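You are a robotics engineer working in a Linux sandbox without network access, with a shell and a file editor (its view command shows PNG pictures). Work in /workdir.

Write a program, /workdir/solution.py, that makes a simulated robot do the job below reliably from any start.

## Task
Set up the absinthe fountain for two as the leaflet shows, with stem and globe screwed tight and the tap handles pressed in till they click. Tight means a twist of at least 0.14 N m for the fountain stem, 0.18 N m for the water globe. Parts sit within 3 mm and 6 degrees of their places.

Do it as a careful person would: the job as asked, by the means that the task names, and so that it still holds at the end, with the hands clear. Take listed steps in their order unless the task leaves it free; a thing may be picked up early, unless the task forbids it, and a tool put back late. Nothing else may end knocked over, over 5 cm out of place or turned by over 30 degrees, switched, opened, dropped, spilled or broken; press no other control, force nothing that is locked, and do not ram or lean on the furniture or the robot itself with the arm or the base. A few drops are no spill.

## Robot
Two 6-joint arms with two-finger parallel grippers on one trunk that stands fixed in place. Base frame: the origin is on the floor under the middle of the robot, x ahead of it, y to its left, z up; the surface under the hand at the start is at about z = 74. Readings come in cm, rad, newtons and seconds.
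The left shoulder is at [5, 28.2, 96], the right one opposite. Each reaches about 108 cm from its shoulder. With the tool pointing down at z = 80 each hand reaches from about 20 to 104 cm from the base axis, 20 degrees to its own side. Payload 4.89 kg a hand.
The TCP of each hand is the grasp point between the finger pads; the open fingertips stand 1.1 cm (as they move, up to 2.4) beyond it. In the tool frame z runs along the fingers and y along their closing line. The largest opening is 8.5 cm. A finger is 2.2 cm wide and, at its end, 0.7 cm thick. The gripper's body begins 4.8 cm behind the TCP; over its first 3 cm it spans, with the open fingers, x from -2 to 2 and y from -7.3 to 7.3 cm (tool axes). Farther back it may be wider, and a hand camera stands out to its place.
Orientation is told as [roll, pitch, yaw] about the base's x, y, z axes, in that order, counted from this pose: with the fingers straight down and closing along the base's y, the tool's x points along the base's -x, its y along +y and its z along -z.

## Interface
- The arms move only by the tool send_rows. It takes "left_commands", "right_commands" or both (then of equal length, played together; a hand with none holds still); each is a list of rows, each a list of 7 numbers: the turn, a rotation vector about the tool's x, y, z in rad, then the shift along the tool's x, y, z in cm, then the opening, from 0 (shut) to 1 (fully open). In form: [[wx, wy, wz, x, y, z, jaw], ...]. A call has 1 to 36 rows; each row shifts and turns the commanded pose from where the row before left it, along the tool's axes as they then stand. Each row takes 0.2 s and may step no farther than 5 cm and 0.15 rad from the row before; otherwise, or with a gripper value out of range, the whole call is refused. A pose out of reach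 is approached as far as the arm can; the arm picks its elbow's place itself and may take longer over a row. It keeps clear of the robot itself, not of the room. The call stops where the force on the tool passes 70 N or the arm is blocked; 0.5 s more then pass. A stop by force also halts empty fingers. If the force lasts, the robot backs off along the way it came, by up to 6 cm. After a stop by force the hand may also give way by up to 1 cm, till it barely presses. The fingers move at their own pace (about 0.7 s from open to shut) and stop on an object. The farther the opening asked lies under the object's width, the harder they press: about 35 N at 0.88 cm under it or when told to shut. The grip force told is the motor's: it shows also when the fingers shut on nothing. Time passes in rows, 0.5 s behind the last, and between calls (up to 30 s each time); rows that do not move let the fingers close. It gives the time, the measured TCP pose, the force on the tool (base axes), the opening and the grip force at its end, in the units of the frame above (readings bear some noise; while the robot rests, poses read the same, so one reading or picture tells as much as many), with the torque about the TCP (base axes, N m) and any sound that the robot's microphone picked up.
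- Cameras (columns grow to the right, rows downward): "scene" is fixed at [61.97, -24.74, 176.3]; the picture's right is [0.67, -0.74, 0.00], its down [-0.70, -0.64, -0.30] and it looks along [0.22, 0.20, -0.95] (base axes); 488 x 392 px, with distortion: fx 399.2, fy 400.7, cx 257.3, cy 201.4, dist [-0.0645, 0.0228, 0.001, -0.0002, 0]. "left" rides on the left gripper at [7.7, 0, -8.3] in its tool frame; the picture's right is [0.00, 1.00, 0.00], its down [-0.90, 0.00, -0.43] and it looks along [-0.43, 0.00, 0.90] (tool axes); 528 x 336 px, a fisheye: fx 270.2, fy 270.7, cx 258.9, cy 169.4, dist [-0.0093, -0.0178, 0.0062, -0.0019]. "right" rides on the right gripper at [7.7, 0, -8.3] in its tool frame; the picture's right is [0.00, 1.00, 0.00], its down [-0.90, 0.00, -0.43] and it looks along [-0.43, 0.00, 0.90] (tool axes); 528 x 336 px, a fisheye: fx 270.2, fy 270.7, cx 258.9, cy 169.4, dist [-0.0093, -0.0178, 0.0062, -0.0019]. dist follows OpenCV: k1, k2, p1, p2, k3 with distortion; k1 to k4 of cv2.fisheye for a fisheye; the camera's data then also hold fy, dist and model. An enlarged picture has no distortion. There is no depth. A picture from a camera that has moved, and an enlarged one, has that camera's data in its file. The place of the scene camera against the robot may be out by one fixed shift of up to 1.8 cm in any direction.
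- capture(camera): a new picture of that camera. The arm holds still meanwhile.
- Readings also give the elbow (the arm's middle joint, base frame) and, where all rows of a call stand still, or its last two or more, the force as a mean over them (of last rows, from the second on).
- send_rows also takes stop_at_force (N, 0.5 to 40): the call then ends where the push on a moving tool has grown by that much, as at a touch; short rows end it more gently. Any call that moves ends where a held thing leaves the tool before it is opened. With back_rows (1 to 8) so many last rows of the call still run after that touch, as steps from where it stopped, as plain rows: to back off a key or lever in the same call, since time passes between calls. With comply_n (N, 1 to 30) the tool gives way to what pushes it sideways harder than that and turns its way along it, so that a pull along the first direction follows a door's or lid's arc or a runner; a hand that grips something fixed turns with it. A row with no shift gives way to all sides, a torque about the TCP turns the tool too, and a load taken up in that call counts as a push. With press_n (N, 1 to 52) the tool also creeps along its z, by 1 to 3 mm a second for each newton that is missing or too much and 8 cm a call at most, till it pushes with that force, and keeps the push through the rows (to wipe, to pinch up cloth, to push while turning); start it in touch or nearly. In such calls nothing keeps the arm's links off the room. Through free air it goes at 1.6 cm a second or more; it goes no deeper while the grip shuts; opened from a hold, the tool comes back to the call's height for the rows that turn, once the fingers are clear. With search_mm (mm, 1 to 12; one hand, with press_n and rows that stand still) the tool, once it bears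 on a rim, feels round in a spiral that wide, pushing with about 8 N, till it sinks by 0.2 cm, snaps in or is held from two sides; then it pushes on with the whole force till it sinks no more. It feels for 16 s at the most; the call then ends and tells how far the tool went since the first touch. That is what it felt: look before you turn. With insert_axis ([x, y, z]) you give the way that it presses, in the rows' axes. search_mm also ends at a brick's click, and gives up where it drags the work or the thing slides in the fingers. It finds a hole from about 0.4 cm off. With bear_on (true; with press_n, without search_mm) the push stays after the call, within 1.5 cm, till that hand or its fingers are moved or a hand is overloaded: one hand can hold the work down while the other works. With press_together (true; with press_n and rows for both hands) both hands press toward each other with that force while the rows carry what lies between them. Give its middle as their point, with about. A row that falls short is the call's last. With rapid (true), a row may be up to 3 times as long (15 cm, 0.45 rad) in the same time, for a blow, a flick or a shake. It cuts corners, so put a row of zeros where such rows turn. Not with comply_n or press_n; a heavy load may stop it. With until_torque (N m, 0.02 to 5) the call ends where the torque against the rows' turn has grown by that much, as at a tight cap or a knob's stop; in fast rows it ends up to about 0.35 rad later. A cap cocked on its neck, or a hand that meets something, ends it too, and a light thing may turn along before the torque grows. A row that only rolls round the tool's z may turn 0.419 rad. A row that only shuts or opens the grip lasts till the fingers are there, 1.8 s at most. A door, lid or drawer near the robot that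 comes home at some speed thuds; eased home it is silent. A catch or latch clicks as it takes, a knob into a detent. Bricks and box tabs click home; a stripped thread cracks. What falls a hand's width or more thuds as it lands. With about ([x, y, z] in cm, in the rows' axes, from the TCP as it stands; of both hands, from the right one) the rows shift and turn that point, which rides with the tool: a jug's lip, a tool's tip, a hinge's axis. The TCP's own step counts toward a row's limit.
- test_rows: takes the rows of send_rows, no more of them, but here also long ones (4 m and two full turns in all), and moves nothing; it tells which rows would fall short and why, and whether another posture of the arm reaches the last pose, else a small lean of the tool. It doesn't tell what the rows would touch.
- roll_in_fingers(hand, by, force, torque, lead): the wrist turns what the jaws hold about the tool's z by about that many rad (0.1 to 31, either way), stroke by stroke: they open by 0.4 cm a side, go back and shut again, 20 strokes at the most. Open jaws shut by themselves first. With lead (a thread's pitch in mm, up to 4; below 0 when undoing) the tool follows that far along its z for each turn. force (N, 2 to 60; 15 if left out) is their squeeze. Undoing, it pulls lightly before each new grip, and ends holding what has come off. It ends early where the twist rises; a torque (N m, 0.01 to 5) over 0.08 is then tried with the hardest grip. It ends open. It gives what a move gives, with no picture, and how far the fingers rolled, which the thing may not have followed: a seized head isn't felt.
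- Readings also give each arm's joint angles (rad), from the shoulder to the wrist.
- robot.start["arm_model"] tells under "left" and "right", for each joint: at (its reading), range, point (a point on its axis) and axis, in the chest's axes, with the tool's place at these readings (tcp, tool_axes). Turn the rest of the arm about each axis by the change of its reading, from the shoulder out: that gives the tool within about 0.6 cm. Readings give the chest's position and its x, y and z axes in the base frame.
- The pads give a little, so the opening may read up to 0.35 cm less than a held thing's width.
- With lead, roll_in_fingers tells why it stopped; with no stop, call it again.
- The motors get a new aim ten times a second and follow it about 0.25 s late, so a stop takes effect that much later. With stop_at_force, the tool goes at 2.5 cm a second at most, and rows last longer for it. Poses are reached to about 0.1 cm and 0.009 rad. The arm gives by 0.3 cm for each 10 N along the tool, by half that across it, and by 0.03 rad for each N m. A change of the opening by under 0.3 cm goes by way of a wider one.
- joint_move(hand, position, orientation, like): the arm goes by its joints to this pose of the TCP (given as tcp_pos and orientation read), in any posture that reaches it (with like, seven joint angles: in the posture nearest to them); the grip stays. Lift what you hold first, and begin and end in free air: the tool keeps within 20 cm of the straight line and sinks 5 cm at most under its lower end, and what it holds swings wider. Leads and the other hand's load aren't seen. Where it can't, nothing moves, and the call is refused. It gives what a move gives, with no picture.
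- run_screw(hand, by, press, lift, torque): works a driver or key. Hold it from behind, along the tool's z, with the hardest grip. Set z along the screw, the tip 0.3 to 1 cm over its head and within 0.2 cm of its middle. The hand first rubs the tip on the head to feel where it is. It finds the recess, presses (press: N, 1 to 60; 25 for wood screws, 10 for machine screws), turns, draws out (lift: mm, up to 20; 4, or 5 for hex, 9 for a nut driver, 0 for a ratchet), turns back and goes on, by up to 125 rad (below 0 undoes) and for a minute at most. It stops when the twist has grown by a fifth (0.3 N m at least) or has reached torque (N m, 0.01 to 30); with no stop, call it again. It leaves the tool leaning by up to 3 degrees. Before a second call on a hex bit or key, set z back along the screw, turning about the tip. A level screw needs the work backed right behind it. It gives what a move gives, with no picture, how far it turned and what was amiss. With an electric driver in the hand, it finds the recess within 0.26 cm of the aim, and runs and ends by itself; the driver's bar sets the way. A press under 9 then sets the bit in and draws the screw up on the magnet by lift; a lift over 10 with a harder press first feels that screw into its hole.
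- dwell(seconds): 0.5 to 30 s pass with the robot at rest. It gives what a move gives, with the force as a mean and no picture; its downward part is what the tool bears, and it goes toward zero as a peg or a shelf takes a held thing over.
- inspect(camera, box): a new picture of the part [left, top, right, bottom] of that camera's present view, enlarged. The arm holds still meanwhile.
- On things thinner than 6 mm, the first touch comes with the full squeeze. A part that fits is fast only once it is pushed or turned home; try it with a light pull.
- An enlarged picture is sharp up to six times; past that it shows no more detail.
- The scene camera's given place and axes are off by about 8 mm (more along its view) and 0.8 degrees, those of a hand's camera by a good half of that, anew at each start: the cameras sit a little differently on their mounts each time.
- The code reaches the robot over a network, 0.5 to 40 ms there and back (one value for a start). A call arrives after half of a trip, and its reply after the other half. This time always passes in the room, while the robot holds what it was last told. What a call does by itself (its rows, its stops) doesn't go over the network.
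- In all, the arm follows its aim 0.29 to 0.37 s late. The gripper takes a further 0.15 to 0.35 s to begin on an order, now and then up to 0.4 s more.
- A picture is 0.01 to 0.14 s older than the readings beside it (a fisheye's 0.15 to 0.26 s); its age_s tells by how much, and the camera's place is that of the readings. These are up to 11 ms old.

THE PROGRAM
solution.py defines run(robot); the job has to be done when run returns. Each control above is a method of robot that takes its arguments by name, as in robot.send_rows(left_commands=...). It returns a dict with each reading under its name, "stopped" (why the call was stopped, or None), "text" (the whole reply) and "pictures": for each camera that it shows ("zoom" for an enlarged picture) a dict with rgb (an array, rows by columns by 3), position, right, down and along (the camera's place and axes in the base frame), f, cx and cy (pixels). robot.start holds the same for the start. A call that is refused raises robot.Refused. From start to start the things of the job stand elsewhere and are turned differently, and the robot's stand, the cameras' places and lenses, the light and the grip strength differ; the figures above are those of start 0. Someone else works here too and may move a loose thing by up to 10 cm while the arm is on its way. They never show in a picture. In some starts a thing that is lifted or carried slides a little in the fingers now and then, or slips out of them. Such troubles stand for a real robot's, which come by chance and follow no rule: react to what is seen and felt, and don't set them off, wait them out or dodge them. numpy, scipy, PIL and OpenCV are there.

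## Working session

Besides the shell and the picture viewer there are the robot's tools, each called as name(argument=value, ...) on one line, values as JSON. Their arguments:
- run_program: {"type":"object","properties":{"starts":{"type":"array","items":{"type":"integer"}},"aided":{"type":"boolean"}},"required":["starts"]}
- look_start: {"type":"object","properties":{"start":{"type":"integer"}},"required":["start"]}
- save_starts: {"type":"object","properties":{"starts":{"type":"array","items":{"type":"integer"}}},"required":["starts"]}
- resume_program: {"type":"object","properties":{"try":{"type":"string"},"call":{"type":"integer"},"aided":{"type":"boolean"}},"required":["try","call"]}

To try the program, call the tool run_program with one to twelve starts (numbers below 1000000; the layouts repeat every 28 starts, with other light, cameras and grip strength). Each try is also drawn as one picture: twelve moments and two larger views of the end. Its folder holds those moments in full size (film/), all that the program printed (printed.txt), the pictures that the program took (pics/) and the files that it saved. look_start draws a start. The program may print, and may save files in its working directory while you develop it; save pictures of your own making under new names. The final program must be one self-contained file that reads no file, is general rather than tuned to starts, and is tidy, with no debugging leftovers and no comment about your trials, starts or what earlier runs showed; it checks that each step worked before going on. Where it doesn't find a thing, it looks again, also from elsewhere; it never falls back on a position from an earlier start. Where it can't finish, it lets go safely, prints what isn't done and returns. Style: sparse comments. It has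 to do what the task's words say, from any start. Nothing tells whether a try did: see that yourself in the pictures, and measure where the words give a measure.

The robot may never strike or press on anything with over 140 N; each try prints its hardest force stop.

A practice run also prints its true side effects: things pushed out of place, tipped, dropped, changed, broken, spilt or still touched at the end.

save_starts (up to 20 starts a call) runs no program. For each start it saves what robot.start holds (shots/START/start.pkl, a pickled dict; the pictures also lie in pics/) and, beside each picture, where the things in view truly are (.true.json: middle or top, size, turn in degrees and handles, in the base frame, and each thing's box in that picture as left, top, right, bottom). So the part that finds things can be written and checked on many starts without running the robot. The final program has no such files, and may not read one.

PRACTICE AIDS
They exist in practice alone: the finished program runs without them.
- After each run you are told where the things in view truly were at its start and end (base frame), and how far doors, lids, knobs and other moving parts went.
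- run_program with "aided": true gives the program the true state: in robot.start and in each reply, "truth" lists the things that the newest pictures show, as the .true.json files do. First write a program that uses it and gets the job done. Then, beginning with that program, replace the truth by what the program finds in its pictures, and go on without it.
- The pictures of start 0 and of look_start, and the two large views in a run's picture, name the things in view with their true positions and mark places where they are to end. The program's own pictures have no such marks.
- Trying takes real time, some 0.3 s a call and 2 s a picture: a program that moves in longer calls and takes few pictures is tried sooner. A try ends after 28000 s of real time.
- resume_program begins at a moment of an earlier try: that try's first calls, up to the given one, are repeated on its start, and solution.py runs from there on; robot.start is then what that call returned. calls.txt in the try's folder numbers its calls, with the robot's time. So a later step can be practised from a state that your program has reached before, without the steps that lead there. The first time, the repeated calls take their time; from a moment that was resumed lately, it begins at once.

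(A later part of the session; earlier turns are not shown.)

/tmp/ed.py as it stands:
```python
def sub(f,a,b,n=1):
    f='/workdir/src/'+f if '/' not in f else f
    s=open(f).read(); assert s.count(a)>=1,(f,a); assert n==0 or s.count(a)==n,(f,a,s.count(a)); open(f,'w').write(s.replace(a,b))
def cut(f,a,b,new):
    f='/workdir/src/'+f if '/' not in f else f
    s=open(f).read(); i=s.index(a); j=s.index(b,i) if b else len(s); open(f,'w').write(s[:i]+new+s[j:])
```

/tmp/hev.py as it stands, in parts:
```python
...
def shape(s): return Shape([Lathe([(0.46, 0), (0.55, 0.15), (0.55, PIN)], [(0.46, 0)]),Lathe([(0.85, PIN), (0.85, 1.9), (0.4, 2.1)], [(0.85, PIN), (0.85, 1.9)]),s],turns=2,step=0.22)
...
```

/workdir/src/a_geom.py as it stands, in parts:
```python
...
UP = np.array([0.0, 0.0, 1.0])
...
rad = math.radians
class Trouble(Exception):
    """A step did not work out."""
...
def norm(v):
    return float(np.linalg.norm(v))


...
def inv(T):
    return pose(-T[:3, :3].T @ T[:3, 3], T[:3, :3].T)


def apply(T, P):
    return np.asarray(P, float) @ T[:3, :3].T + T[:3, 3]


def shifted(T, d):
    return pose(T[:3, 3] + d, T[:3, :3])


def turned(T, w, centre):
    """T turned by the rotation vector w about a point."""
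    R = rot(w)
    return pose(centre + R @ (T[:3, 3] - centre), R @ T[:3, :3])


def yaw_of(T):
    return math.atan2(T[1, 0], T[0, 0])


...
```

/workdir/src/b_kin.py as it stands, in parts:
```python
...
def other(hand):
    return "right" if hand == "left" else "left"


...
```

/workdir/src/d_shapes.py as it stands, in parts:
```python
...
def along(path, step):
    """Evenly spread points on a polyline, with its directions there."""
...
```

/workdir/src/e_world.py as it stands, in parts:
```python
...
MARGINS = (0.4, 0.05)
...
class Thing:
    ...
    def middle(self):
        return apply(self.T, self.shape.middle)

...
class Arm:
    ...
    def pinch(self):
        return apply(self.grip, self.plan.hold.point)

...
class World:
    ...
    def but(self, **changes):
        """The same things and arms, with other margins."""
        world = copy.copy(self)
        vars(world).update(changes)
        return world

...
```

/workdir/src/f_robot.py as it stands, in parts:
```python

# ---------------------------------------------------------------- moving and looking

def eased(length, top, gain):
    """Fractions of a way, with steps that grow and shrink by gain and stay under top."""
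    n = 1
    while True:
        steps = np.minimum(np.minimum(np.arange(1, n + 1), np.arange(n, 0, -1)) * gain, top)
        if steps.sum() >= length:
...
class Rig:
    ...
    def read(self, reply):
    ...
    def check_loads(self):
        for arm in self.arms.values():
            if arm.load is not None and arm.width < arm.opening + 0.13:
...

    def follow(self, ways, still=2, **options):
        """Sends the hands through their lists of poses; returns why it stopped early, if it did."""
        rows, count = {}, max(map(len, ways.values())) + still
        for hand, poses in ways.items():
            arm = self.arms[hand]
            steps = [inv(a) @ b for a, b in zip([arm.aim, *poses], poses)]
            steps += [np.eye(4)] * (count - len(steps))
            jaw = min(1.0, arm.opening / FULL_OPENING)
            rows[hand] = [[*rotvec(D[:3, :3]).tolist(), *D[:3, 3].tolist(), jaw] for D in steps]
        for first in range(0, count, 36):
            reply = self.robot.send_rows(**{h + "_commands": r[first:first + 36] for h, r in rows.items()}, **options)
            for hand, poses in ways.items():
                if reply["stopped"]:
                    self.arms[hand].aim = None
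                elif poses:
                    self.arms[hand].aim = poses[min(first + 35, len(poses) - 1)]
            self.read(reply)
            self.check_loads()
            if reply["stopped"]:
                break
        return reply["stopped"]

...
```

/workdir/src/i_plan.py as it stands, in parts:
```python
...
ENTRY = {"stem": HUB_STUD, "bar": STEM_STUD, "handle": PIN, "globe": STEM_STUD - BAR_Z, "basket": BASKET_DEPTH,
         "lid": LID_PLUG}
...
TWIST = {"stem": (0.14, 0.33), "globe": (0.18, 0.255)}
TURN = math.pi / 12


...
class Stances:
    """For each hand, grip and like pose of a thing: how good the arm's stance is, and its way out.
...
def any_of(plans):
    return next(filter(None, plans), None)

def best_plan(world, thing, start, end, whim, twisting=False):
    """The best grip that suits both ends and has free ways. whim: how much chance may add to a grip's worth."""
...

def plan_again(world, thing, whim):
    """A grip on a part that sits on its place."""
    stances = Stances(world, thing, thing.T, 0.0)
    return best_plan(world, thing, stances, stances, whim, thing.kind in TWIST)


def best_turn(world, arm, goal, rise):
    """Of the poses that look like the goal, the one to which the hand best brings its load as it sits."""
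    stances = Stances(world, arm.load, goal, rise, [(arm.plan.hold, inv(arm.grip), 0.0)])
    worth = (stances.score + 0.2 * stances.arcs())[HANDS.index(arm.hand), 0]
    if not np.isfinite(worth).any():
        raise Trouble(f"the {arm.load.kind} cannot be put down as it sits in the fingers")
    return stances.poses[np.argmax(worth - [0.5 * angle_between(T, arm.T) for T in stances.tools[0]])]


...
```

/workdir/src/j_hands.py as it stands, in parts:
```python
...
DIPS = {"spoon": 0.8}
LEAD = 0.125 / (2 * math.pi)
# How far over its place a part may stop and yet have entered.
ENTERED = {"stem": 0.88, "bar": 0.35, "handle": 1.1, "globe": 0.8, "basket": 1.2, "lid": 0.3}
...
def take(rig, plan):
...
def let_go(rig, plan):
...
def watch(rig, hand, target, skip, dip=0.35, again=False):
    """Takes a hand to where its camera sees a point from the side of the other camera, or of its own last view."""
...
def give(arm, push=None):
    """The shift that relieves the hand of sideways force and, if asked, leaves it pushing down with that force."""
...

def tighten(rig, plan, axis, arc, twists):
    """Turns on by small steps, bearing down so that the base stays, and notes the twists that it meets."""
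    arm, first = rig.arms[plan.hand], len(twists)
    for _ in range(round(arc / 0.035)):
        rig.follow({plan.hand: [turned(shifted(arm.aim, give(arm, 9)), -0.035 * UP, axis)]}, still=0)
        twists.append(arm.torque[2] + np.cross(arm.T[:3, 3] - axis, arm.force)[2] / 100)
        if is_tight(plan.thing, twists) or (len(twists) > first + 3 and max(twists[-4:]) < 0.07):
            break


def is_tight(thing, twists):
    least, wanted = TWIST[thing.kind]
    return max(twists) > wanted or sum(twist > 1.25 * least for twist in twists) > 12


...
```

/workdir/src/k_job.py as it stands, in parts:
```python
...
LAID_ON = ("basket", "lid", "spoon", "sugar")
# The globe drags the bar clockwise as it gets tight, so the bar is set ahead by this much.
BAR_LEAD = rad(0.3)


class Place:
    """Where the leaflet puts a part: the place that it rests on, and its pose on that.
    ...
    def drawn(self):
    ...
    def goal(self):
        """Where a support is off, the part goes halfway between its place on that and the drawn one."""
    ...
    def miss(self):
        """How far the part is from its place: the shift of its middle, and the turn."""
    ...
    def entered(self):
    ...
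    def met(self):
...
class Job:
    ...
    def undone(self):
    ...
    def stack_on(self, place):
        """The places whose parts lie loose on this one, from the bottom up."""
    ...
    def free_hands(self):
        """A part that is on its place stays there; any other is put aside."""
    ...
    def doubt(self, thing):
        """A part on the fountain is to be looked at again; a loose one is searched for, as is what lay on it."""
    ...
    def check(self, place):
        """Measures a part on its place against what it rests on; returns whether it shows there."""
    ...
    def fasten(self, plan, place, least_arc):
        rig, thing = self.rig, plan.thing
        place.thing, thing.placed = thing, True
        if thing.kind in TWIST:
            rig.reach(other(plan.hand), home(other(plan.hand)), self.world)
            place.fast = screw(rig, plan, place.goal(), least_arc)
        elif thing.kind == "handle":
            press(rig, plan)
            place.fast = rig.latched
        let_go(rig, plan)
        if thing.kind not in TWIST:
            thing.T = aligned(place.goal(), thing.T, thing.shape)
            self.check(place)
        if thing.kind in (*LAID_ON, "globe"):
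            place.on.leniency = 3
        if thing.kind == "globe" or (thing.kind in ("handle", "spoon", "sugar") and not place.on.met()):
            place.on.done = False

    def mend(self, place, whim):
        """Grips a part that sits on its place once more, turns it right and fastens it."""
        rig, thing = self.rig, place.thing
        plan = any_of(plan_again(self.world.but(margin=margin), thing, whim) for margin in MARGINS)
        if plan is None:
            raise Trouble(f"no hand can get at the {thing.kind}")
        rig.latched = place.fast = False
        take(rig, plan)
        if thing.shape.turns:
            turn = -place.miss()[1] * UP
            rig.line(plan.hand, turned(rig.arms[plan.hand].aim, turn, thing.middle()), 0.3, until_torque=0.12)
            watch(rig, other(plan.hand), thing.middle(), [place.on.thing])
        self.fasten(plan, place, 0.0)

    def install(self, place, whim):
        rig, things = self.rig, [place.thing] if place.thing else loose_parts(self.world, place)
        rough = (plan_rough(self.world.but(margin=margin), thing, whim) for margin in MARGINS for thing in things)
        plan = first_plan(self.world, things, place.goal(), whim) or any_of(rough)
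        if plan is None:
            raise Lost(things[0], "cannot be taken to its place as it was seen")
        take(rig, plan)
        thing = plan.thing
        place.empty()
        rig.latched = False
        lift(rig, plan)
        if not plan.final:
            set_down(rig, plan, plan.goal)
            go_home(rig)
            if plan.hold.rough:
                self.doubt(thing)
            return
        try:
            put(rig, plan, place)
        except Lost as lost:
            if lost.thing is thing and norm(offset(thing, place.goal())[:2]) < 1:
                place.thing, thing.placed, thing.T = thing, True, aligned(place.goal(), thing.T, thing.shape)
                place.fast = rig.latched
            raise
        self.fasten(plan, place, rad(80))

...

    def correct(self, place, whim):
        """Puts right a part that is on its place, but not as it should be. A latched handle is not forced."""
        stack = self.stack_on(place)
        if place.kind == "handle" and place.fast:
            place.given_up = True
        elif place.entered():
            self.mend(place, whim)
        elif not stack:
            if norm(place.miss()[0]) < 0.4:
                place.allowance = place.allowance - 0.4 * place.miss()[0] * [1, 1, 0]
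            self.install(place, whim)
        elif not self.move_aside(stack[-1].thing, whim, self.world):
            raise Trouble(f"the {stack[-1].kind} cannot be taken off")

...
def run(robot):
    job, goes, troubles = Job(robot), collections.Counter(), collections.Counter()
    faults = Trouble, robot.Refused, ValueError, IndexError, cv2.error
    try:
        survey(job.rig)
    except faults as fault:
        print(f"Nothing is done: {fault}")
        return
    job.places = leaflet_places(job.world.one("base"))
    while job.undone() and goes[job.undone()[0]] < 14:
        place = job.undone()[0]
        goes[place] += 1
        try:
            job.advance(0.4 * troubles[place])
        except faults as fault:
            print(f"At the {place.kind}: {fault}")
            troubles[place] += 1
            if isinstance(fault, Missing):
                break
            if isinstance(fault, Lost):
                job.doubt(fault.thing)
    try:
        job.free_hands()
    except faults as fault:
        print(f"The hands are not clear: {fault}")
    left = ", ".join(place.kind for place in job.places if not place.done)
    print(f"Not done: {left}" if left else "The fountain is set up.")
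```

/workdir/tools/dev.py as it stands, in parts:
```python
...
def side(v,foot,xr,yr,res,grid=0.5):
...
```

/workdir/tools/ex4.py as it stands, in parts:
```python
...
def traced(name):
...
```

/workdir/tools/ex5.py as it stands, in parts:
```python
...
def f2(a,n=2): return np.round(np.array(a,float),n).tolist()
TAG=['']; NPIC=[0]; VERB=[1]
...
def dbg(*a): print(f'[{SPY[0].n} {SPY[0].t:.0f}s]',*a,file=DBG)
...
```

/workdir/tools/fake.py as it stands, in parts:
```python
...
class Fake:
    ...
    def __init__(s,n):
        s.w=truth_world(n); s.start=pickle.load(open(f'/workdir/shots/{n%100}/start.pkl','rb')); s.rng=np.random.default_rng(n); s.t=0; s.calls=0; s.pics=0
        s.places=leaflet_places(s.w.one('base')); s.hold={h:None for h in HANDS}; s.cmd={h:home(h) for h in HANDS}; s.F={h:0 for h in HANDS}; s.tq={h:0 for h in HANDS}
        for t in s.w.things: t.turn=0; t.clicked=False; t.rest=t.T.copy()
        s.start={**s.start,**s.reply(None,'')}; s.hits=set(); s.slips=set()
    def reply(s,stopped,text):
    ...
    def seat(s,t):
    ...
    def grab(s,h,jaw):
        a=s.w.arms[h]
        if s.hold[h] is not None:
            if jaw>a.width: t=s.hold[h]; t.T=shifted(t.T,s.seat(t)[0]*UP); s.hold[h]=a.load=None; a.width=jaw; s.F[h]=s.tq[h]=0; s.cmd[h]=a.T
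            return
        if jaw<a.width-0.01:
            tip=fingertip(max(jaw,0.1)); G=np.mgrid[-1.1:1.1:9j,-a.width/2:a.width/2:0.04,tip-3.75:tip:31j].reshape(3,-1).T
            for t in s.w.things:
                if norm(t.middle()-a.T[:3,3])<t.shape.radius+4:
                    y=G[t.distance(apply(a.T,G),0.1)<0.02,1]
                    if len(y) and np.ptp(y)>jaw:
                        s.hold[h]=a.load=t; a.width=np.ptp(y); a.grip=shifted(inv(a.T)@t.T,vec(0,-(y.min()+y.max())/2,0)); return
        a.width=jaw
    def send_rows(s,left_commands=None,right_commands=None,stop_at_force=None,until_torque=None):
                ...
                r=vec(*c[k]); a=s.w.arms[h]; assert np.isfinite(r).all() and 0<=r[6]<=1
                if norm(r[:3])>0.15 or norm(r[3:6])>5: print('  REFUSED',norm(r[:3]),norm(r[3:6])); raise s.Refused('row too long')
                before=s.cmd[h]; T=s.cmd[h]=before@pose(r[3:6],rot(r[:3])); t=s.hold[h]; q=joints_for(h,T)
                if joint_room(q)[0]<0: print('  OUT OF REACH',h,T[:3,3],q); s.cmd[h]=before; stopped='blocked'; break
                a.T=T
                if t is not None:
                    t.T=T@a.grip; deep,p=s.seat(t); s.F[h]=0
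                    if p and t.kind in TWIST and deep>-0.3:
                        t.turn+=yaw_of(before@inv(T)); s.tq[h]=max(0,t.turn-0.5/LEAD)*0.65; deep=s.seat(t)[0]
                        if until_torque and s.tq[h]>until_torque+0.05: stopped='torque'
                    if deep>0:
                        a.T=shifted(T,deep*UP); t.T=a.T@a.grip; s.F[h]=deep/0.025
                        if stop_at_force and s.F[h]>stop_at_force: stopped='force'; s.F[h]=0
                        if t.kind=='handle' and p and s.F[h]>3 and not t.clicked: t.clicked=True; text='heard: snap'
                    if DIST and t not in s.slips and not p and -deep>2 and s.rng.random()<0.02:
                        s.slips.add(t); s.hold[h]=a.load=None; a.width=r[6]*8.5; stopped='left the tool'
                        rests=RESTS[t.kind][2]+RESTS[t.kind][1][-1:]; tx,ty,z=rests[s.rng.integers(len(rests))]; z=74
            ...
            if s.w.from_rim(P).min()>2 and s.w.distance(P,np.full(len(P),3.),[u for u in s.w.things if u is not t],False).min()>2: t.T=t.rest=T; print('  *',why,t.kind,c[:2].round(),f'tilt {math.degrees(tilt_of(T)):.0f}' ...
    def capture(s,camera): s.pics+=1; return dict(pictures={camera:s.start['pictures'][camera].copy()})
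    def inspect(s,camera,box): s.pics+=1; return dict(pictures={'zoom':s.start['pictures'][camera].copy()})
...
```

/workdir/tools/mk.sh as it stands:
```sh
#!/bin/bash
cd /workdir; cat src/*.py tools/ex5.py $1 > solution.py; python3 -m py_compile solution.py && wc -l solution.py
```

```bash
cd /workdir && cat src/*.py > solution.py && md5sum solution.py; grep -h -B1 -A2 "left the tool" runs/*/dbg.txt | cut -c1-330 | head -90
```

```text
8179cfbcbc04feb77f077eb47e40db18  solution.py
[189 458s]   . l 1  [71.53, -5.2, 78.86] F [-0.0, 0.0, 0.1] T [0.02, -0.01, 0.0] w 0.6 33.1  
[190 460s]   . l 9 {'stop_at_force': 12} [71.54, -5.28, 81.4] F [-0.2, -0.2, 0.0] T [0.01, -0.01, 0.01] w 0.0 27.3 stopped in row 9 (left hand): the held thing left the tool; the commanded pose is now the measured one stopped in row 9 (left hand): the held thing left the tool; the commanded pose is now the measured one
[190 460s] TROUBLE handle the handle slipped out of the fingers
[191 466s]   . l 23  [40.99, 23.54, 123.92] F [-0.1, 0.1, 0.2] T [-0.01, 0.0, 0.01] w 0.0 27.1  
--
[561 1248s] > put
[562 1254s]   . r 29  [83.15, -14.35, 89.89] F [-0.4, -0.3, -0.3] T [0.03, 0.0, 0.01] w 5.01 0.1 stopped in row 26 (right hand): the held thing left the tool; the commanded pose is now the measured one stopped in row 26 (right hand): the held thing left the tool; the commanded pose is now the measured one
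[562 1254s] TROUBLE glass the glass slipped out of the fingers
[563 1259s]   . r 25  [40.9, -23.47, 123.88] F [-0.1, -0.3, -0.3] T [0.0, 0.03, 0.01] w 5.08 0.0  
--
[632 1414s] TROUBLE spoon the spoon slipped out of the fingers
[633 1415s]   . r 18  [67.58, -36.68, 79.68] F [-0.1, -0.7, 0.1] T [-0.02, 0.0, 0.0] w 0.0 24.5 stopped in row 1 (right hand): the held thing left the tool; the commanded pose is now the measured one stopped in row 1 (right hand): the held thing left the tool; the commanded pose is now the measured one
[633 1415s] TROUBLE spoon the right arm was stopped on its way: stopped in row 1 (right hand): the held thing left the tool; the commanded pose is now the measured one
[634 1419s]   . r 18  [40.97, -23.53, 123.96] F [-0.3, -0.0, -0.1] T [-0.04, 0.03, -0.03] w 0.0 23.8  
[634 1419s] > check_base
--
[175 427s] > put
[176 430s]   . l 22  [74.81, 5.99, 101.91] F [0.1, 0.7, 0.4] T [0.02, -0.01, 0.01] w 0.0 25.2 stopped in row 12 (left hand): the held thing left the tool; the commanded pose is now the measured one heard: thud stopped in row 12 (left hand): the held thing left the tool; the commanded pose is now the measured one
[176 430s] TROUBLE handle the handle slipped out of the fingers
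[176 430s] > doubt
--
[247 594s] > put
[248 597s]   . l 34  [79.92, 25.97, 90.82] F [0.5, 0.3, -0.2] T [-0.01, 0.0, 0.04] w 0.0 34.0 stopped in row 15 (left hand): the held thing left the tool; the commanded pose is now the measured one stopped in row 15 (left hand): the held thing left the tool; the commanded pose is now the measured one
[248 597s] TROUBLE handle the handle slipped out of the fingers
[248 597s] > doubt
--
[178 428s] > put
[179 434s]   . l 36  [77.54, 7.0, 97.11] F [0.7, 0.2, -1.2] T [0.0, 0.04, 0.01] w 0.0 30.2 stopped in row 27 (left hand): the held thing left the tool; the commanded pose is now the measured one heard: thud stopped in row 27 (left hand): the held thing left the tool; the commanded pose is now the measured one
[179 434s] TROUBLE handle the handle slipped out of the fingers
[179 434s] > doubt
--
[548 1279s] > put
[549 1283s]   . l 36  [92.98, 23.3, 84.59] F [0.3, -0.4, -0.4] T [0.0, 0.01, 0.02] w 1.07 0.1 stopped in row 10 (left hand): the held thing left the tool; the commanded pose is now the measured one stopped in row 10 (left hand): the held thing left the tool; the commanded pose is now the measured one
[549 1283s] TROUBLE lid the lid slipped out of the fingers
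[549 1283s] > doubt
--
[551 1173s]   . r 1  [97.53, -33.66, 85.14] F [0.1, 0.2, 0.1] T [0.04, -0.01, 0.02] w 5.7 19.7  
[552 1176s]   . r 9 {'stop_at_force': 12} [97.46, -33.7, 87.63] F [-0.0, 0.0, -0.1] T [0.02, 0.0, 0.01] w 5.08 0.0 stopped in row 9 (right hand): the held thing left the tool; the commanded pose is now the measured one stopped in row 9 (right hand): the held thing left the tool; the commanded pose is now the measured one
[552 1176s] TROUBLE glass the glass slipped out of the fingers
[552 1176s] > doubt
--
[842 1949s] > put
[843 1951s]   . l 25  [73.84, -13.62, 81.42] F [-0.2, 0.0, -0.6] T [0.0, -0.03, 0.03] w 2.41 0.2 stopped in row 7 (left hand): the held thing left the tool; the commanded pose is now the measured one stopped in row 7 (left hand): the held thing left the tool; the commanded pose is now the measured one
[843 1951s] TROUBLE spoon the spoon slipped out of the fingers
[843 1951s] > doubt
--
[870 2022s] > put
[871 2024s]   . l 24  [79.8, -13.05, 87.0] F [1.0, -0.6, 0.2] T [0.05, -0.01, 0.0] w 2.44 0.1 stopped in row 10 (left hand): the held thing left the tool; the commanded pose is now the measured one stopped in row 10 (left hand): the held thing left the tool; the commanded pose is now the measured one
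[871 2024s] TROUBLE spoon the spoon slipped out of the fingers
[871 2024s] > doubt
```

```bash
cd /workdir && python - <<'E'
exec(open('/tmp/ed.py').read())
sub('f_robot.py','''            self.read(reply)
            self.check_loads()
''','''            self.read(reply)
            if "left the tool" in (reply["stopped"] or ""):
                self.read(self.robot.dwell(seconds=FINGER_TIME))
            self.check_loads()
''')
sub('f_robot.py','''# ---------------------------------------------------------------- moving and looking

''','''# ---------------------------------------------------------------- moving and looking

# Seconds till fingers that have lost their load show it by their opening.
FINGER_TIME = 0.7


''')
cut('j_hands.py','def tighten(','def is_tight(','''def nudge(rig, hand, axis, turn):
    """Turns the held part a little, bearing down so that the base stays; returns the twist against tightening."""
    arm = rig.arms[hand]
    rig.follow({hand: [turned(shifted(arm.aim, give(arm, 9)), turn * UP, axis)]}, still=0)
    return arm.torque[2] + np.cross(arm.T[:3, 3] - axis, arm.force)[2] / 100


def tighten(rig, plan, axis, arc, twists):
    """Turns on by small steps and notes the twists that it meets."""
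    first = len(twists)
    for _ in range(round(arc / NUDGE)):
        twists.append(nudge(rig, plan.hand, axis, -NUDGE))
        if is_tight(plan.thing, twists) or (len(twists) > first + 3 and max(twists[-4:]) < 0.07):
            break


def wind(rig, hand, turn):
    """Turns the held part by small steps, but no tighter than FIRM."""
    arm, count = rig.arms[hand], math.ceil(abs(turn) / NUDGE)
    axis = apply(arm.T, arm.pinch())
    for _ in range(count):
        if nudge(rig, hand, axis, turn / count) > FIRM:
            break


''')
sub('j_hands.py','''LEAD = 0.125 / (2 * math.pi)
''','''LEAD, NUDGE = 0.125 / (2 * math.pi), 0.035
''')
sub('i_plan.py','''TURN = math.pi / 12
''','''# A twist beyond any that the stem's thread holds, and how far back from its stop the stem is still tight.
FIRM, STEM_PLAY = 0.3, rad(8)
TURN = math.pi / 12
''')
cut('i_plan.py','def plan_again(','def best_turn(','''def plan_again(world, thing, whim, both_ways):
    """A grip on a part that sits on its place; both_ways: with room to turn it a little to either side."""
    stances = Stances(world, thing, thing.T, 0.0)
    if both_ways:
        stances.score = np.min([np.roll(stances.score, n, -1) for n in (-1, 0, 1)], 0)
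    return best_plan(world, thing, stances, stances, whim, thing.kind in TWIST and not both_ways)


''')
sub('k_job.py','''        if thing.kind in (*LAID_ON, "globe"):
            place.on.leniency = 3
        if thing.kind == "globe" or (thing.kind in ("handle", "spoon", "sugar") and not place.on.met()):
            place.on.done = False
''','''        if thing.kind in LAID_ON:
            place.on.leniency = 3
        if thing.kind == "globe" and place.fast:
            place.on.leniency, place.on.done = max(place.on.leniency, 1), False
        elif thing.kind in ("handle", "spoon", "sugar") and not place.on.met():
            place.on.done = False
''')
cut('k_job.py','    def mend(self','        if thing.shape.turns:\n            turn = -place.miss()','''    def second_grip(self, place, whim, both_ways=False):
        plan = any_of(plan_again(self.world.but(margin=margin), place.thing, whim, both_ways) for margin in MARGINS)
        if plan is None:
            raise Trouble(f"no hand can get at the {place.kind}")
        return plan

    def mend(self, place, whim):
        """Grips a part that sits on its place once more, turns it right and fastens it."""
        rig, thing, plan = self.rig, place.thing, self.second_grip(place, whim)
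        rig.latched = place.fast = False
        take(rig, plan)
''')
sub('k_job.py','''    def install(self, place, whim):
''','''    def turn_back(self, globe, whim):
        """As the globe gets tight, the stem may turn on and take the bar along. Once it is tighter than the stem,
        the globe turns both back; if the bar does not follow, the globe has come loose instead."""
        rig, bar, plan = self.rig, globe.on, self.second_grip(globe, whim, both_ways=True)
        take(rig, plan)
        wind(rig, plan.hand, -TURN)
        watch(rig, other(plan.hand), bar.thing.middle(), [bar.thing, bar.on.thing], DIPS["bar"])
        self.check(bar)
        lag = -bar.miss()[1][2]
        turn = np.clip(lag, 0, STEM_PLAY)
        globe.fast = globe.done = False
        wind(rig, plan.hand, turn)
        bar.thing.T = turned(bar.thing.T, turn * UP, bar.thing.middle())
        let_go(rig, plan)
        globe.fast = self.check(bar) and bar.miss()[1][2] + lag > turn - rad(2.5)
        bar.done = not globe.fast

    def install(self, place, whim):
''')
cut('k_job.py','    def correct(self','        elif place.entered():','''    def correct(self, place, whim):
        """Puts right a part that is on its place, but not as it should be. What is latched or clamped is not forced."""
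        stack = self.stack_on(place)
        globe = any_of(p for p in self.places if p.kind == "globe" and p.on is place and p.thing is not None)
        if globe and place.miss()[1][2] < 0 and not self.stack_on(globe):
            self.turn_back(globe, whim)
        elif globe or (place.kind == "handle" and place.fast):
            place.given_up = True
''')
sub('k_job.py','''    while job.undone() and goes[job.undone()[0]] < 14:
        place = job.undone()[0]
        goes[place] += 1
''','''    while job.undone() and goes[job.undone()[0]] < GOES:
        place = job.undone()[0]
        goes[place] += 1
''')
sub('k_job.py','''                job.doubt(fault.thing)
    try:
        job.free_hands()''','''                job.doubt(fault.thing)
        if goes[place] == GOES and place.thing is not None and norm(place.miss()[0]) < 0.6:
            place.given_up = True
    try:
        job.free_hands()''')
sub('k_job.py','''BAR_LEAD = rad(0.3)
''','''BAR_LEAD = rad(0.3)
# After so many goes at one place the job goes on if the part is nearly right, and ends if not.
GOES = 14
''')
sub('k_job.py',', DIPS["bar"])',', 0.55)')
E
grep -n "def check" -A22 src/k_job.py | head -40
```

```text
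133:    def check(self, place):
134-        """Measures a part on its place against what it rests on; returns whether it shows there."""
135-        world, thing, support = self.world, place.thing, place.on.thing
136-        views = close_ups(self.rig, thing, support)
137-        measure_support(world, views, support)
138-        if thing.kind in TWIST:
139-            thing.T = shifted(place.goal(), np.clip(offset(thing, place.goal())[2], 0, 0.6) * UP)
140-        freedom = vec(0.3, 0.3, 0.3, 0.03, 0.03, 0.15) if thing.kind in ENTRY else vec(0.3, 0.3, 0.05, 0.01, 0.01, 0.15)
141-        share = measure(world, views, thing, freedom, widest=0.25)
142-        place.done = share > FAINT and place.met() and (place.fast or thing.kind not in FASTENED)
143-        if share > FAINT and thing.kind not in ENTRY:
144-            place.error = place.miss()[0] * [1, 1, 0] + place.on.error / 2
145-        if place.done and thing.kind in ENTRY:
146-            thing.T = turned(place.goal(), place.miss()[1] * UP * (thing.shape.turns > 0), place.goal()[:3, 3])
147-            for above in self.places:
148-                if above.on is place and above.done:
149-                    above.thing.T = above.goal()
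150-        return share > FAINT
151-
152-    def look_again(self, place):
153-        rig, thing, skip = self.rig, place.thing, [place.thing, place.on.thing]
154-        hands = sorted(HANDS, key=lambda hand: norm(arm_foot(hand) - thing.middle()))
155-        for (first, second), dip in ((hands, 0.6), (hands[::-1], 0.3)):
```

```bash
cd /workdir && python - <<'E'
exec(open('/tmp/ed.py').read())
sub('k_job.py','''            for above in self.places:
                if above.on is place and above.done:
                    above.thing.T = above.goal()
''','''        for above in self.places:
            if above.on is place and above.done and thing.kind in ENTRY:
                above.thing.T = above.goal()
''')
sub('k_job.py','''        globe.fast = globe.done = False
''','''        was_tight, globe.fast, globe.done = globe.fast, False, False
''')
sub('k_job.py','''globe.fast = self.check(bar) and''','''globe.fast = was_tight and self.check(bar) and''')
f='/workdir/tools/fake.py'
sub(f,'''    def capture(s,camera)''','''    def dwell(s,seconds): return s.reply(None,'')
    def capture(s,camera)''')
sub(f,'''                        t.turn+=yaw_of(before@inv(T)); ''','''                        d=yaw_of(before@inv(T))
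                        if t.kind=='globe' and '-b' in sys.argv and ((d>0 and s.tq[h]>0.2 and s.drag<0.1) or (d<0 and s.drag>0)):
                            s.drag+=d
                            for u in s.w.things:
                                if u.kind in('bar','handle'): u.T=turned(u.T,-d*UP,p.drawn()[:3,3])
                            d=0
                        t.turn+=d; ''')
sub(f,"s.hits=set();","s.hits=set(); s.drag=0;")
E
export OMP_NUM_THREADS=1; (timeout 560 python tools/fake.py -b 4 0 2 6 10 12 > /tmp/f1.txt 2>&1 &  timeout 560 python tools/fake.py -b 8 1 3 9 16 19 > /tmp/f2.txt 2>&1; wait); cat /tmp/f1.txt /tmp/f2.txt
```

```text
== 4
At the globe: the globe is no longer at its place
At the globe: the globe was not found
Not done: globe, basket, lid, glass, glass, spoon, spoon, sugar, sugar
  sug:R12f> sug:R22f> ste:R38 a135 bar:L30 han:L38 han:L22 glo:R38 a135 glo:L38> glo:R38> a135 glo:L38> glo:R38> a135 glo:L38> glo:R38> a135 glo:L38> (blind) (blind) (blind) (blind) (blind) (blind) (blind) (blind) (blind) (blind) (blind) (blind) (blind) (blind) (blind) (blind) (blind) (blind) (blind) (blind)
  sim 1265s calls 409 pics 192 cpu 15s {} OFF ['handle', 'handle', 'globe', 'basket', 'lid', 'glass', 'glass', 'spoon', 'spoon', 'sugar', 'sugar']
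== 0
At the bar: the globe is no longer where it was seen
At the bar: the globe is no longer where it was seen
At the bar: the globe is no longer where it was seen
At the bar: the globe is no longer where it was seen
At the bar: the globe is no longer where it was seen
At the bar: the globe is no longer where it was seen
At the bar: the globe is no longer where it was seen
  HIT left globe -0.26 call 436 take
At the basket: the globe is no longer at its place
At the basket: the globe is no longer at its place
At the basket: the globe is no longer at its place
At the basket: the globe is no longer at its place
At the basket: the globe is no longer at its place
At the basket: the globe is no longer at its place
At the basket: the globe is no longer at its place
  HIT right globe -0.09 call 604 take
At the basket: the globe is no longer at its place
At the basket: the globe is no longer at its place
At the basket: the globe is no longer at its place
At the basket: the globe is no longer at its place
At the basket: the globe is no longer at its place
At the basket: the globe is no longer at its place
At the basket: the globe is no longer at its place
Not done: bar, globe, basket, lid, glass, glass, spoon, spoon, sugar, sugar
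  ste:L38 a135 bar:L38 han:R22 han:L22 glo:L78 a90 glo:L38> glo:R38> a135 glo:L38> glo:R38> a135 glo:L38> glo:R38> a135 glo:L38> glo:R38> a135 glo:L38> glo:R38> a135 glo:L38> glo:R38> a135 glo:L38> glo:L38f> glo:L30f> glo:L30> glo:L38> glo:R22> glo:L38> bas:L46 bas:L46 bas:L54 bas:L46f bas:L46 bas:L46 bas:L46 bas:R46f bas:L54f bas:L62f bas:L62f bas:L38f bas:L54 bas:L54f
  sim 2364s calls 728 pics 396 cpu 33s {'plan_move': 10} OFF ['handle', 'handle', 'globe', 'basket', 'lid', 'glass', 'glass', 'spoon', 'spoon', 'sugar', 'sugar']
== 2
At the globe: the globe is no longer at its place
At the globe: the globe was not found
Not done: globe, basket, lid, glass, glass, spoon, spoon, sugar, sugar
  lid:L38> ste:L38 a135 bar:L38 han:L38 han:L22 glo:L46 a135 glo:L38> glo:L46> a135 glo:L38> (blind) (blind) (blind) (blind)
  sim 1168s calls 353 pics 165 cpu 13s {} OFF ['handle', 'handle', 'globe', 'basket', 'lid', 'glass', 'glass', 'spoon', 'spoon', 'sugar', 'sugar']
== 6
At the globe: the globe is no longer at its place
At the globe: the globe was not found
Not done: globe, basket, lid, glass, glass, spoon, spoon, sugar, sugar
  sug:R30f> ste:L54 a120 bar:R46 han:L38h1 han:L38h1 glo:L54 a90 glo:L38> glo:L54> a90 glo:L46> (blind) (blind) (blind) (blind) (blind) (blind) (blind) (blind)
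  sim 1244s calls 388 pics 165 cpu 15s {'plan_move': 5} OFF ['handle', 'handle', 'globe', 'basket', 'lid', 'glass', 'glass', 'spoon', 'spoon', 'sugar', 'sugar']
== 10
At the globe: the globe is no longer at its place
At the globe: the globe was not found
Not done: globe, basket, lid, glass, glass, spoon, spoon, sugar, sugar
  ste:L38 a135 bar:L38 han:R22 han:L22 glo:L103h1> glo:R38 a135 glo:L38> glo:R38> a135 glo:L38> glo:R38> a135 glo:L38> glo:R38> a135 glo:L38> glo:R38> a135 glo:L38> glo:R38> a135 glo:L38> glo:R38> a135 glo:L38> (blind) (blind) (blind) (blind) (blind) (blind) (blind) (blind)
  sim 1545s calls 494 pics 251 cpu 21s {'plan_move': 7} OFF ['handle', 'handle', 'globe', 'basket', 'lid', 'glass', 'glass', 'spoon', 'spoon', 'sugar', 'sugar']
== 12
At the globe: the globe is no longer at its place
At the globe: the globe was not found
Not done: globe, basket, lid, glass, glass, spoon, spoon, sugar, sugar
  ste:L38 a135 bar:L38 han:R22 han:L22f glo:L38 a120 glo:L38> glo:R38> a135 glo:L38> glo:R38> a135 glo:L38> glo:R38> a135 glo:L38> glo:R38> a135 glo:L38> glo:R38> a135 glo:L38> (blind) (blind) (blind) (blind) (blind) (blind) (blind) (blind)
  sim 1454s calls 465 pics 230 cpu 18s {'plan_move': 6} OFF ['handle', 'handle', 'globe', 'basket', 'lid', 'glass', 'glass', 'spoon', 'spoon', 'sugar', 'sugar']
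== 8
At the basket: the globe is no longer at its place
At the basket: the globe is no longer at its place
At the basket: the globe is no longer at its place
At the basket: the globe is no longer at its place
At the basket: the globe is no longer at its place
At the basket: the globe is no longer at its place
At the basket: the globe is no longer at its place
At the basket: the globe is no longer at its place
At the basket: the globe is no longer at its place
At the basket: the globe is no longer at its place
At the basket: the globe is no longer at its place
At the basket: the globe is no longer at its place
At the basket: the globe is no longer at its place
At the basket: the globe is no longer at its place
Not done: globe, basket, lid, glass, glass, spoon, spoon, sugar, sugar
  ste:R38 a135 glo:R46> bar:L30 han:L22 han:L30 glo:R30 a135 glo:L38> glo:L38> a135 glo:L38> glo:L38> a135 bas:L22 bas:R22f bas:L22f bas:L22 bas:L30 bas:R22 bas:L30 bas:R46 bas:L54f bas:L62f bas:L12 bas:R38f bas:L22 bas:R30f
  sim 1817s calls 587 pics 320 cpu 27s {'plan_move': 11} OFF ['handle', 'handle', 'globe', 'basket', 'lid', 'glass', 'glass', 'spoon', 'spoon', 'sugar', 'sugar']
== 1
At the globe: the globe is no longer at its place
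At the globe: the globe was not found
Not done: globe, basket, lid, glass, glass, spoon, spoon, sugar, sugar
  ste:L38 a135 bar:L38 han:L30 han:L22 glo:L46 a135 glo:L38> glo:L46> a135 glo:L38> (blind) (blind) (blind) (blind) (blind) (blind) (blind) (blind) (blind) (blind) (blind) (blind)
  sim 1126s calls 337 pics 154 cpu 14s {} OFF ['handle', 'handle', 'globe', 'basket', 'lid', 'glass', 'glass', 'spoon', 'spoon', 'sugar', 'sugar']
== 3
At the globe: the globe is no longer at its place
At the globe: the globe was not found
Not done: globe, basket, lid, glass, glass, spoon, spoon, sugar, sugar
  ste:L38 a135 bar:R38 han:R22 han:L22 glo:L54 a135 glo:L38> glo:R46> a135 glo:L38> glo:R46> a135 glo:L38> glo:R46> a135 glo:L38> glo:R46> a135 glo:L38>
  sim 1427s calls 437 pics 220 cpu 17s {'plan_move': 6} OFF ['handle', 'handle', 'globe', 'basket', 'lid', 'glass', 'glass', 'spoon', 'spoon', 'sugar', 'sugar']
== 9
At the bar: the globe is no longer where it was seen
At the basket: the globe is no longer at its place
At the basket: the globe is no longer at its place
At the basket: the globe is no longer at its place
At the basket: the globe is no longer at its place
At the basket: the globe is no longer at its place
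At the basket: the globe is no longer at its place
At the basket: the globe is no longer at its place
At the basket: the globe is no longer at its place
At the basket: the globe is no longer at its place
At the basket: the globe is no longer at its place
At the basket: the globe is no longer at its place
At the basket: the globe is no longer at its place
At the basket: the globe is no longer at its place
At the basket: the globe is no longer at its place
Not done: globe, basket, lid, glass, glass, spoon, spoon, sugar, sugar
  ste:L38 a120 bar:L38 han:L54f han:L30f glo:L62 a120 glo:L38> glo:L54> a120 glo:L38> bas:L38 bas:L30f bas:L38 bas:L30f bas:L30 bas:L46 bas:L30 bas:L30f bas:L54f bas:L62f bas:L62f bas:R54 bas:L54 bas:R62f
  sim 2017s calls 585 pics 310 cpu 23s {'plan_move': 8} OFF ['handle', 'handle', 'globe', 'basket', 'lid', 'glass', 'glass', 'spoon', 'spoon', 'sugar', 'sugar']
== 16
At the globe: the globe is no longer at its place
At the globe: the globe was not found
Not done: globe, basket, lid, glass, glass, spoon, spoon, sugar, sugar
  ste:L38 a135 bar:L30 han:L30 han:L46f glo:L54 a135 glo:L38> glo:L54> a135 glo:L38> (blind) (blind) (blind) (blind) (blind) (blind) (blind) (blind) (blind) (blind) (blind) (blind)
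  sim 1119s calls 337 pics 154 cpu 13s {} OFF ['handle', 'handle', 'globe', 'basket', 'lid', 'glass', 'glass', 'spoon', 'spoon', 'sugar', 'sugar']
== 19
At the globe: the globe is no longer at its place
At the globe: the globe was not found
Not done: globe, basket, lid, glass, glass, spoon, spoon, sugar, sugar
  ste:L38 a135 bar:L38 han:R22 han:L22 glo:L38 a135 glo:L38> glo:L38> a135 glo:L38> glo:L38> a135 glo:L38> (blind) (blind) (blind) (blind) (blind) (blind) (blind) (blind)
  sim 1164s calls 364 pics 172 cpu 14s {} OFF ['handle', 'handle', 'globe', 'basket', 'lid', 'glass', 'glass', 'spoon', 'spoon', 'sugar', 'sugar']
```

```bash
cd /workdir && python - <<'E'
exec(open('/tmp/ed.py').read())
f='/workdir/tools/fake.py'
sub(f,"s.tq[h]=max(0,t.turn-0.5/LEAD)*0.65;","s.tq[h]=max(0,t.turn-0.5/LEAD)*0.65*(-1 if yaw_of(before@inv(T))<-1e-3 else 1);")
sub(f,"if jaw>a.width: t=s.hold[h]; t.T=shifted(t.T,s.seat(t)[0]*UP);","if jaw>a.width: t=s.hold[h]; dz,p=s.seat(t); t.T=shifted(t.T,dz*UP+((p.drawn()-t.T)[:3,3]*[1,1,0] if p and t.kind in TWIST else 0));")
E
export OMP_NUM_THREADS=1; (timeout 560 python tools/fake.py -b 4 0 2 6 10 12 > /tmp/f1.txt 2>&1 &  timeout 560 python tools/fake.py -b 8 1 3 9 16 19 > /tmp/f2.txt 2>&1; wait); cat /tmp/f1.txt /tmp/f2.txt | uniq -c | cut -c1-300
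```

```text
      1 == 4
      1 The fountain is set up.
      1   sug:R12f> sug:R22f> ste:R38 a135 bar:L30 han:L38 han:L22 glo:R38 a135 glo:L38> bas:R22 lid:L30 gla:L62 gla:L46 spo:L46 spo:L38 sug:L56f sug:L48
      1   sim 1079s calls 359 pics 208 cpu 15s {'plan_move': 7} OK 
      1 == 0
      1 The fountain is set up.
      1   ste:L38 a135 bar:L38 han:R22 han:L22 glo:L78 a90 glo:L38> bas:L46 lid:R22 gla:R46 gla:L46 spo:R38 spo:R38 sug:R44 sug:R56f
      1   sim 1044s calls 356 pics 194 cpu 16s {'plan_move': 8} OK 
      1 == 2
      1 The fountain is set up.
      1   lid:L38> ste:L38 a135 bar:L38 han:L38 han:L22 glo:L46 a135 glo:L38> bas:L22 lid:L30 gla:R46 gla:L54 spo:R38 spo:R38 sug:R44 sug:R56f
      1   sim 1054s calls 345 pics 201 cpu 16s {'plan_move': 7} OK 
      1 == 6
      1 The fountain is set up.
      1   sug:R30f> ste:L54 a120 bar:R46 han:L38h1 han:L38h1 glo:L54 a90 glo:L38> bas:L46 lid:L46 gla:L46 gla:R46 spo:L38h1 spo:L38h1 sug:L48 sug:R44
      1   sim 1102s calls 376 pics 201 cpu 20s {'plan_move': 11, 'trapped_parts': 5} OK 
      1 == 10
      1 The fountain is set up.
      1   ste:L38 a135 bar:L38 han:R22 han:L22 glo:L103h1> glo:R38 a135 glo:L38> bas:L22 lid:L46 gla:R46f gla:R46 spo:R38 spo:R38 sug:R44 sug:R56f
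      1   sim 1051s calls 344 pics 201 cpu 19s {'plan_move': 10} OK 
      1 == 12
      1 The fountain is set up.
      1   ste:L38 a135 bar:L38 han:R22 han:L22f glo:L38 a120 glo:L38> bas:L22 lid:L22 gla:R46f gla:R46 spo:R38 spo:R38 sug:R36 sug:R56f
      1   sim 1014s calls 338 pics 194 cpu 17s {'plan_move': 9} OK 
      1 == 8
      1 The fountain is set up.
      1   ste:R38 a135 glo:R46> bar:L30 han:L22 han:L30 glo:R30 a135 glo:L38> bas:L22 lid:L22 gla:R46 gla:L46 spo:L38 spo:R30 sug:L56f sug:L48
      1   sim 1018s calls 344 pics 201 cpu 17s {'plan_move': 9} OK 
      1 == 1
      1 The fountain is set up.
      1   ste:L38 a135 bar:L38 han:L30 han:L22 glo:L46 a135 glo:L38> bas:L22 lid:L22 gla:L46 gla:R62 spo:L38h1 spo:L38h1 sug:R56f sug:L40
      1   sim 1009s calls 330 pics 194 cpu 15s {'plan_move': 7} OK 
      1 == 3
      1 The fountain is set up.
      1   ste:L38 a135 bar:R38 han:R22 han:L22 glo:L54 a135 glo:L38> bas:R22 lid:R22 gla:R46 gla:R46 spo:R38 spo:R38 sug:R44 sug:L44
      1   sim 1003s calls 332 pics 194 cpu 18s {'plan_move': 9} OK 
      1 == 9
      1 The fountain is set up.
      1   ste:L38 a120 bar:L38 han:L54f han:L30f glo:L62 a120 glo:L38> bas:L38 lid:L38 gla:R46 gla:R46> gla:L46 spo:R38 spo:R46 sug:L52f sug:L44
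      1   sim 1089s calls 360 pics 201 cpu 14s {'plan_move': 6} OK 
      1 == 16
      1 The fountain is set up.
      1   ste:L38 a135 bar:L30 han:L30 han:L46f glo:L54 a135 glo:L38> bas:R46 lid:L30 gla:L54 gla:R46 spo:L38h1 spo:L38h1 sug:L44 sug:R44
      1   sim 1010s calls 330 pics 194 cpu 14s {'plan_move': 6} OK 
      1 == 19
      1 The fountain is set up.
      1   ste:L38 a135 bar:L38 han:R22 han:L22 glo:L38 a135 glo:L38> bas:L22 lid:R22 gla:L54 gla:R46 spo:R38 spo:R38 sug:R44 sug:L48
      1   sim 988s calls 329 pics 194 cpu 14s {'plan_move': 7} OK 
```

```bash
cd /workdir && cat > tools/ex7.py <<'E'

TWIST['stem']=(0.14,0.215)
traced('wind'); traced('turn_back',Job)
_nudge=nudge
def nudge(rig,hand,axis,turn):
    r=_nudge(rig,hand,axis,turn)
    if TAG[0]=='wind':
        t=rig.robot.capture(camera='scene').get('truth',[])
        dbg('NUDGE',f2(math.degrees(turn),1),f2(r),{u['name'].split()[-1]: u['yaw'] for u in t if u['name'].split()[-1] in ('base','stem','crossbar','globe')})
    return r
E
bash tools/mk.sh tools/ex7.py
```

```text
2597 solution.py
```

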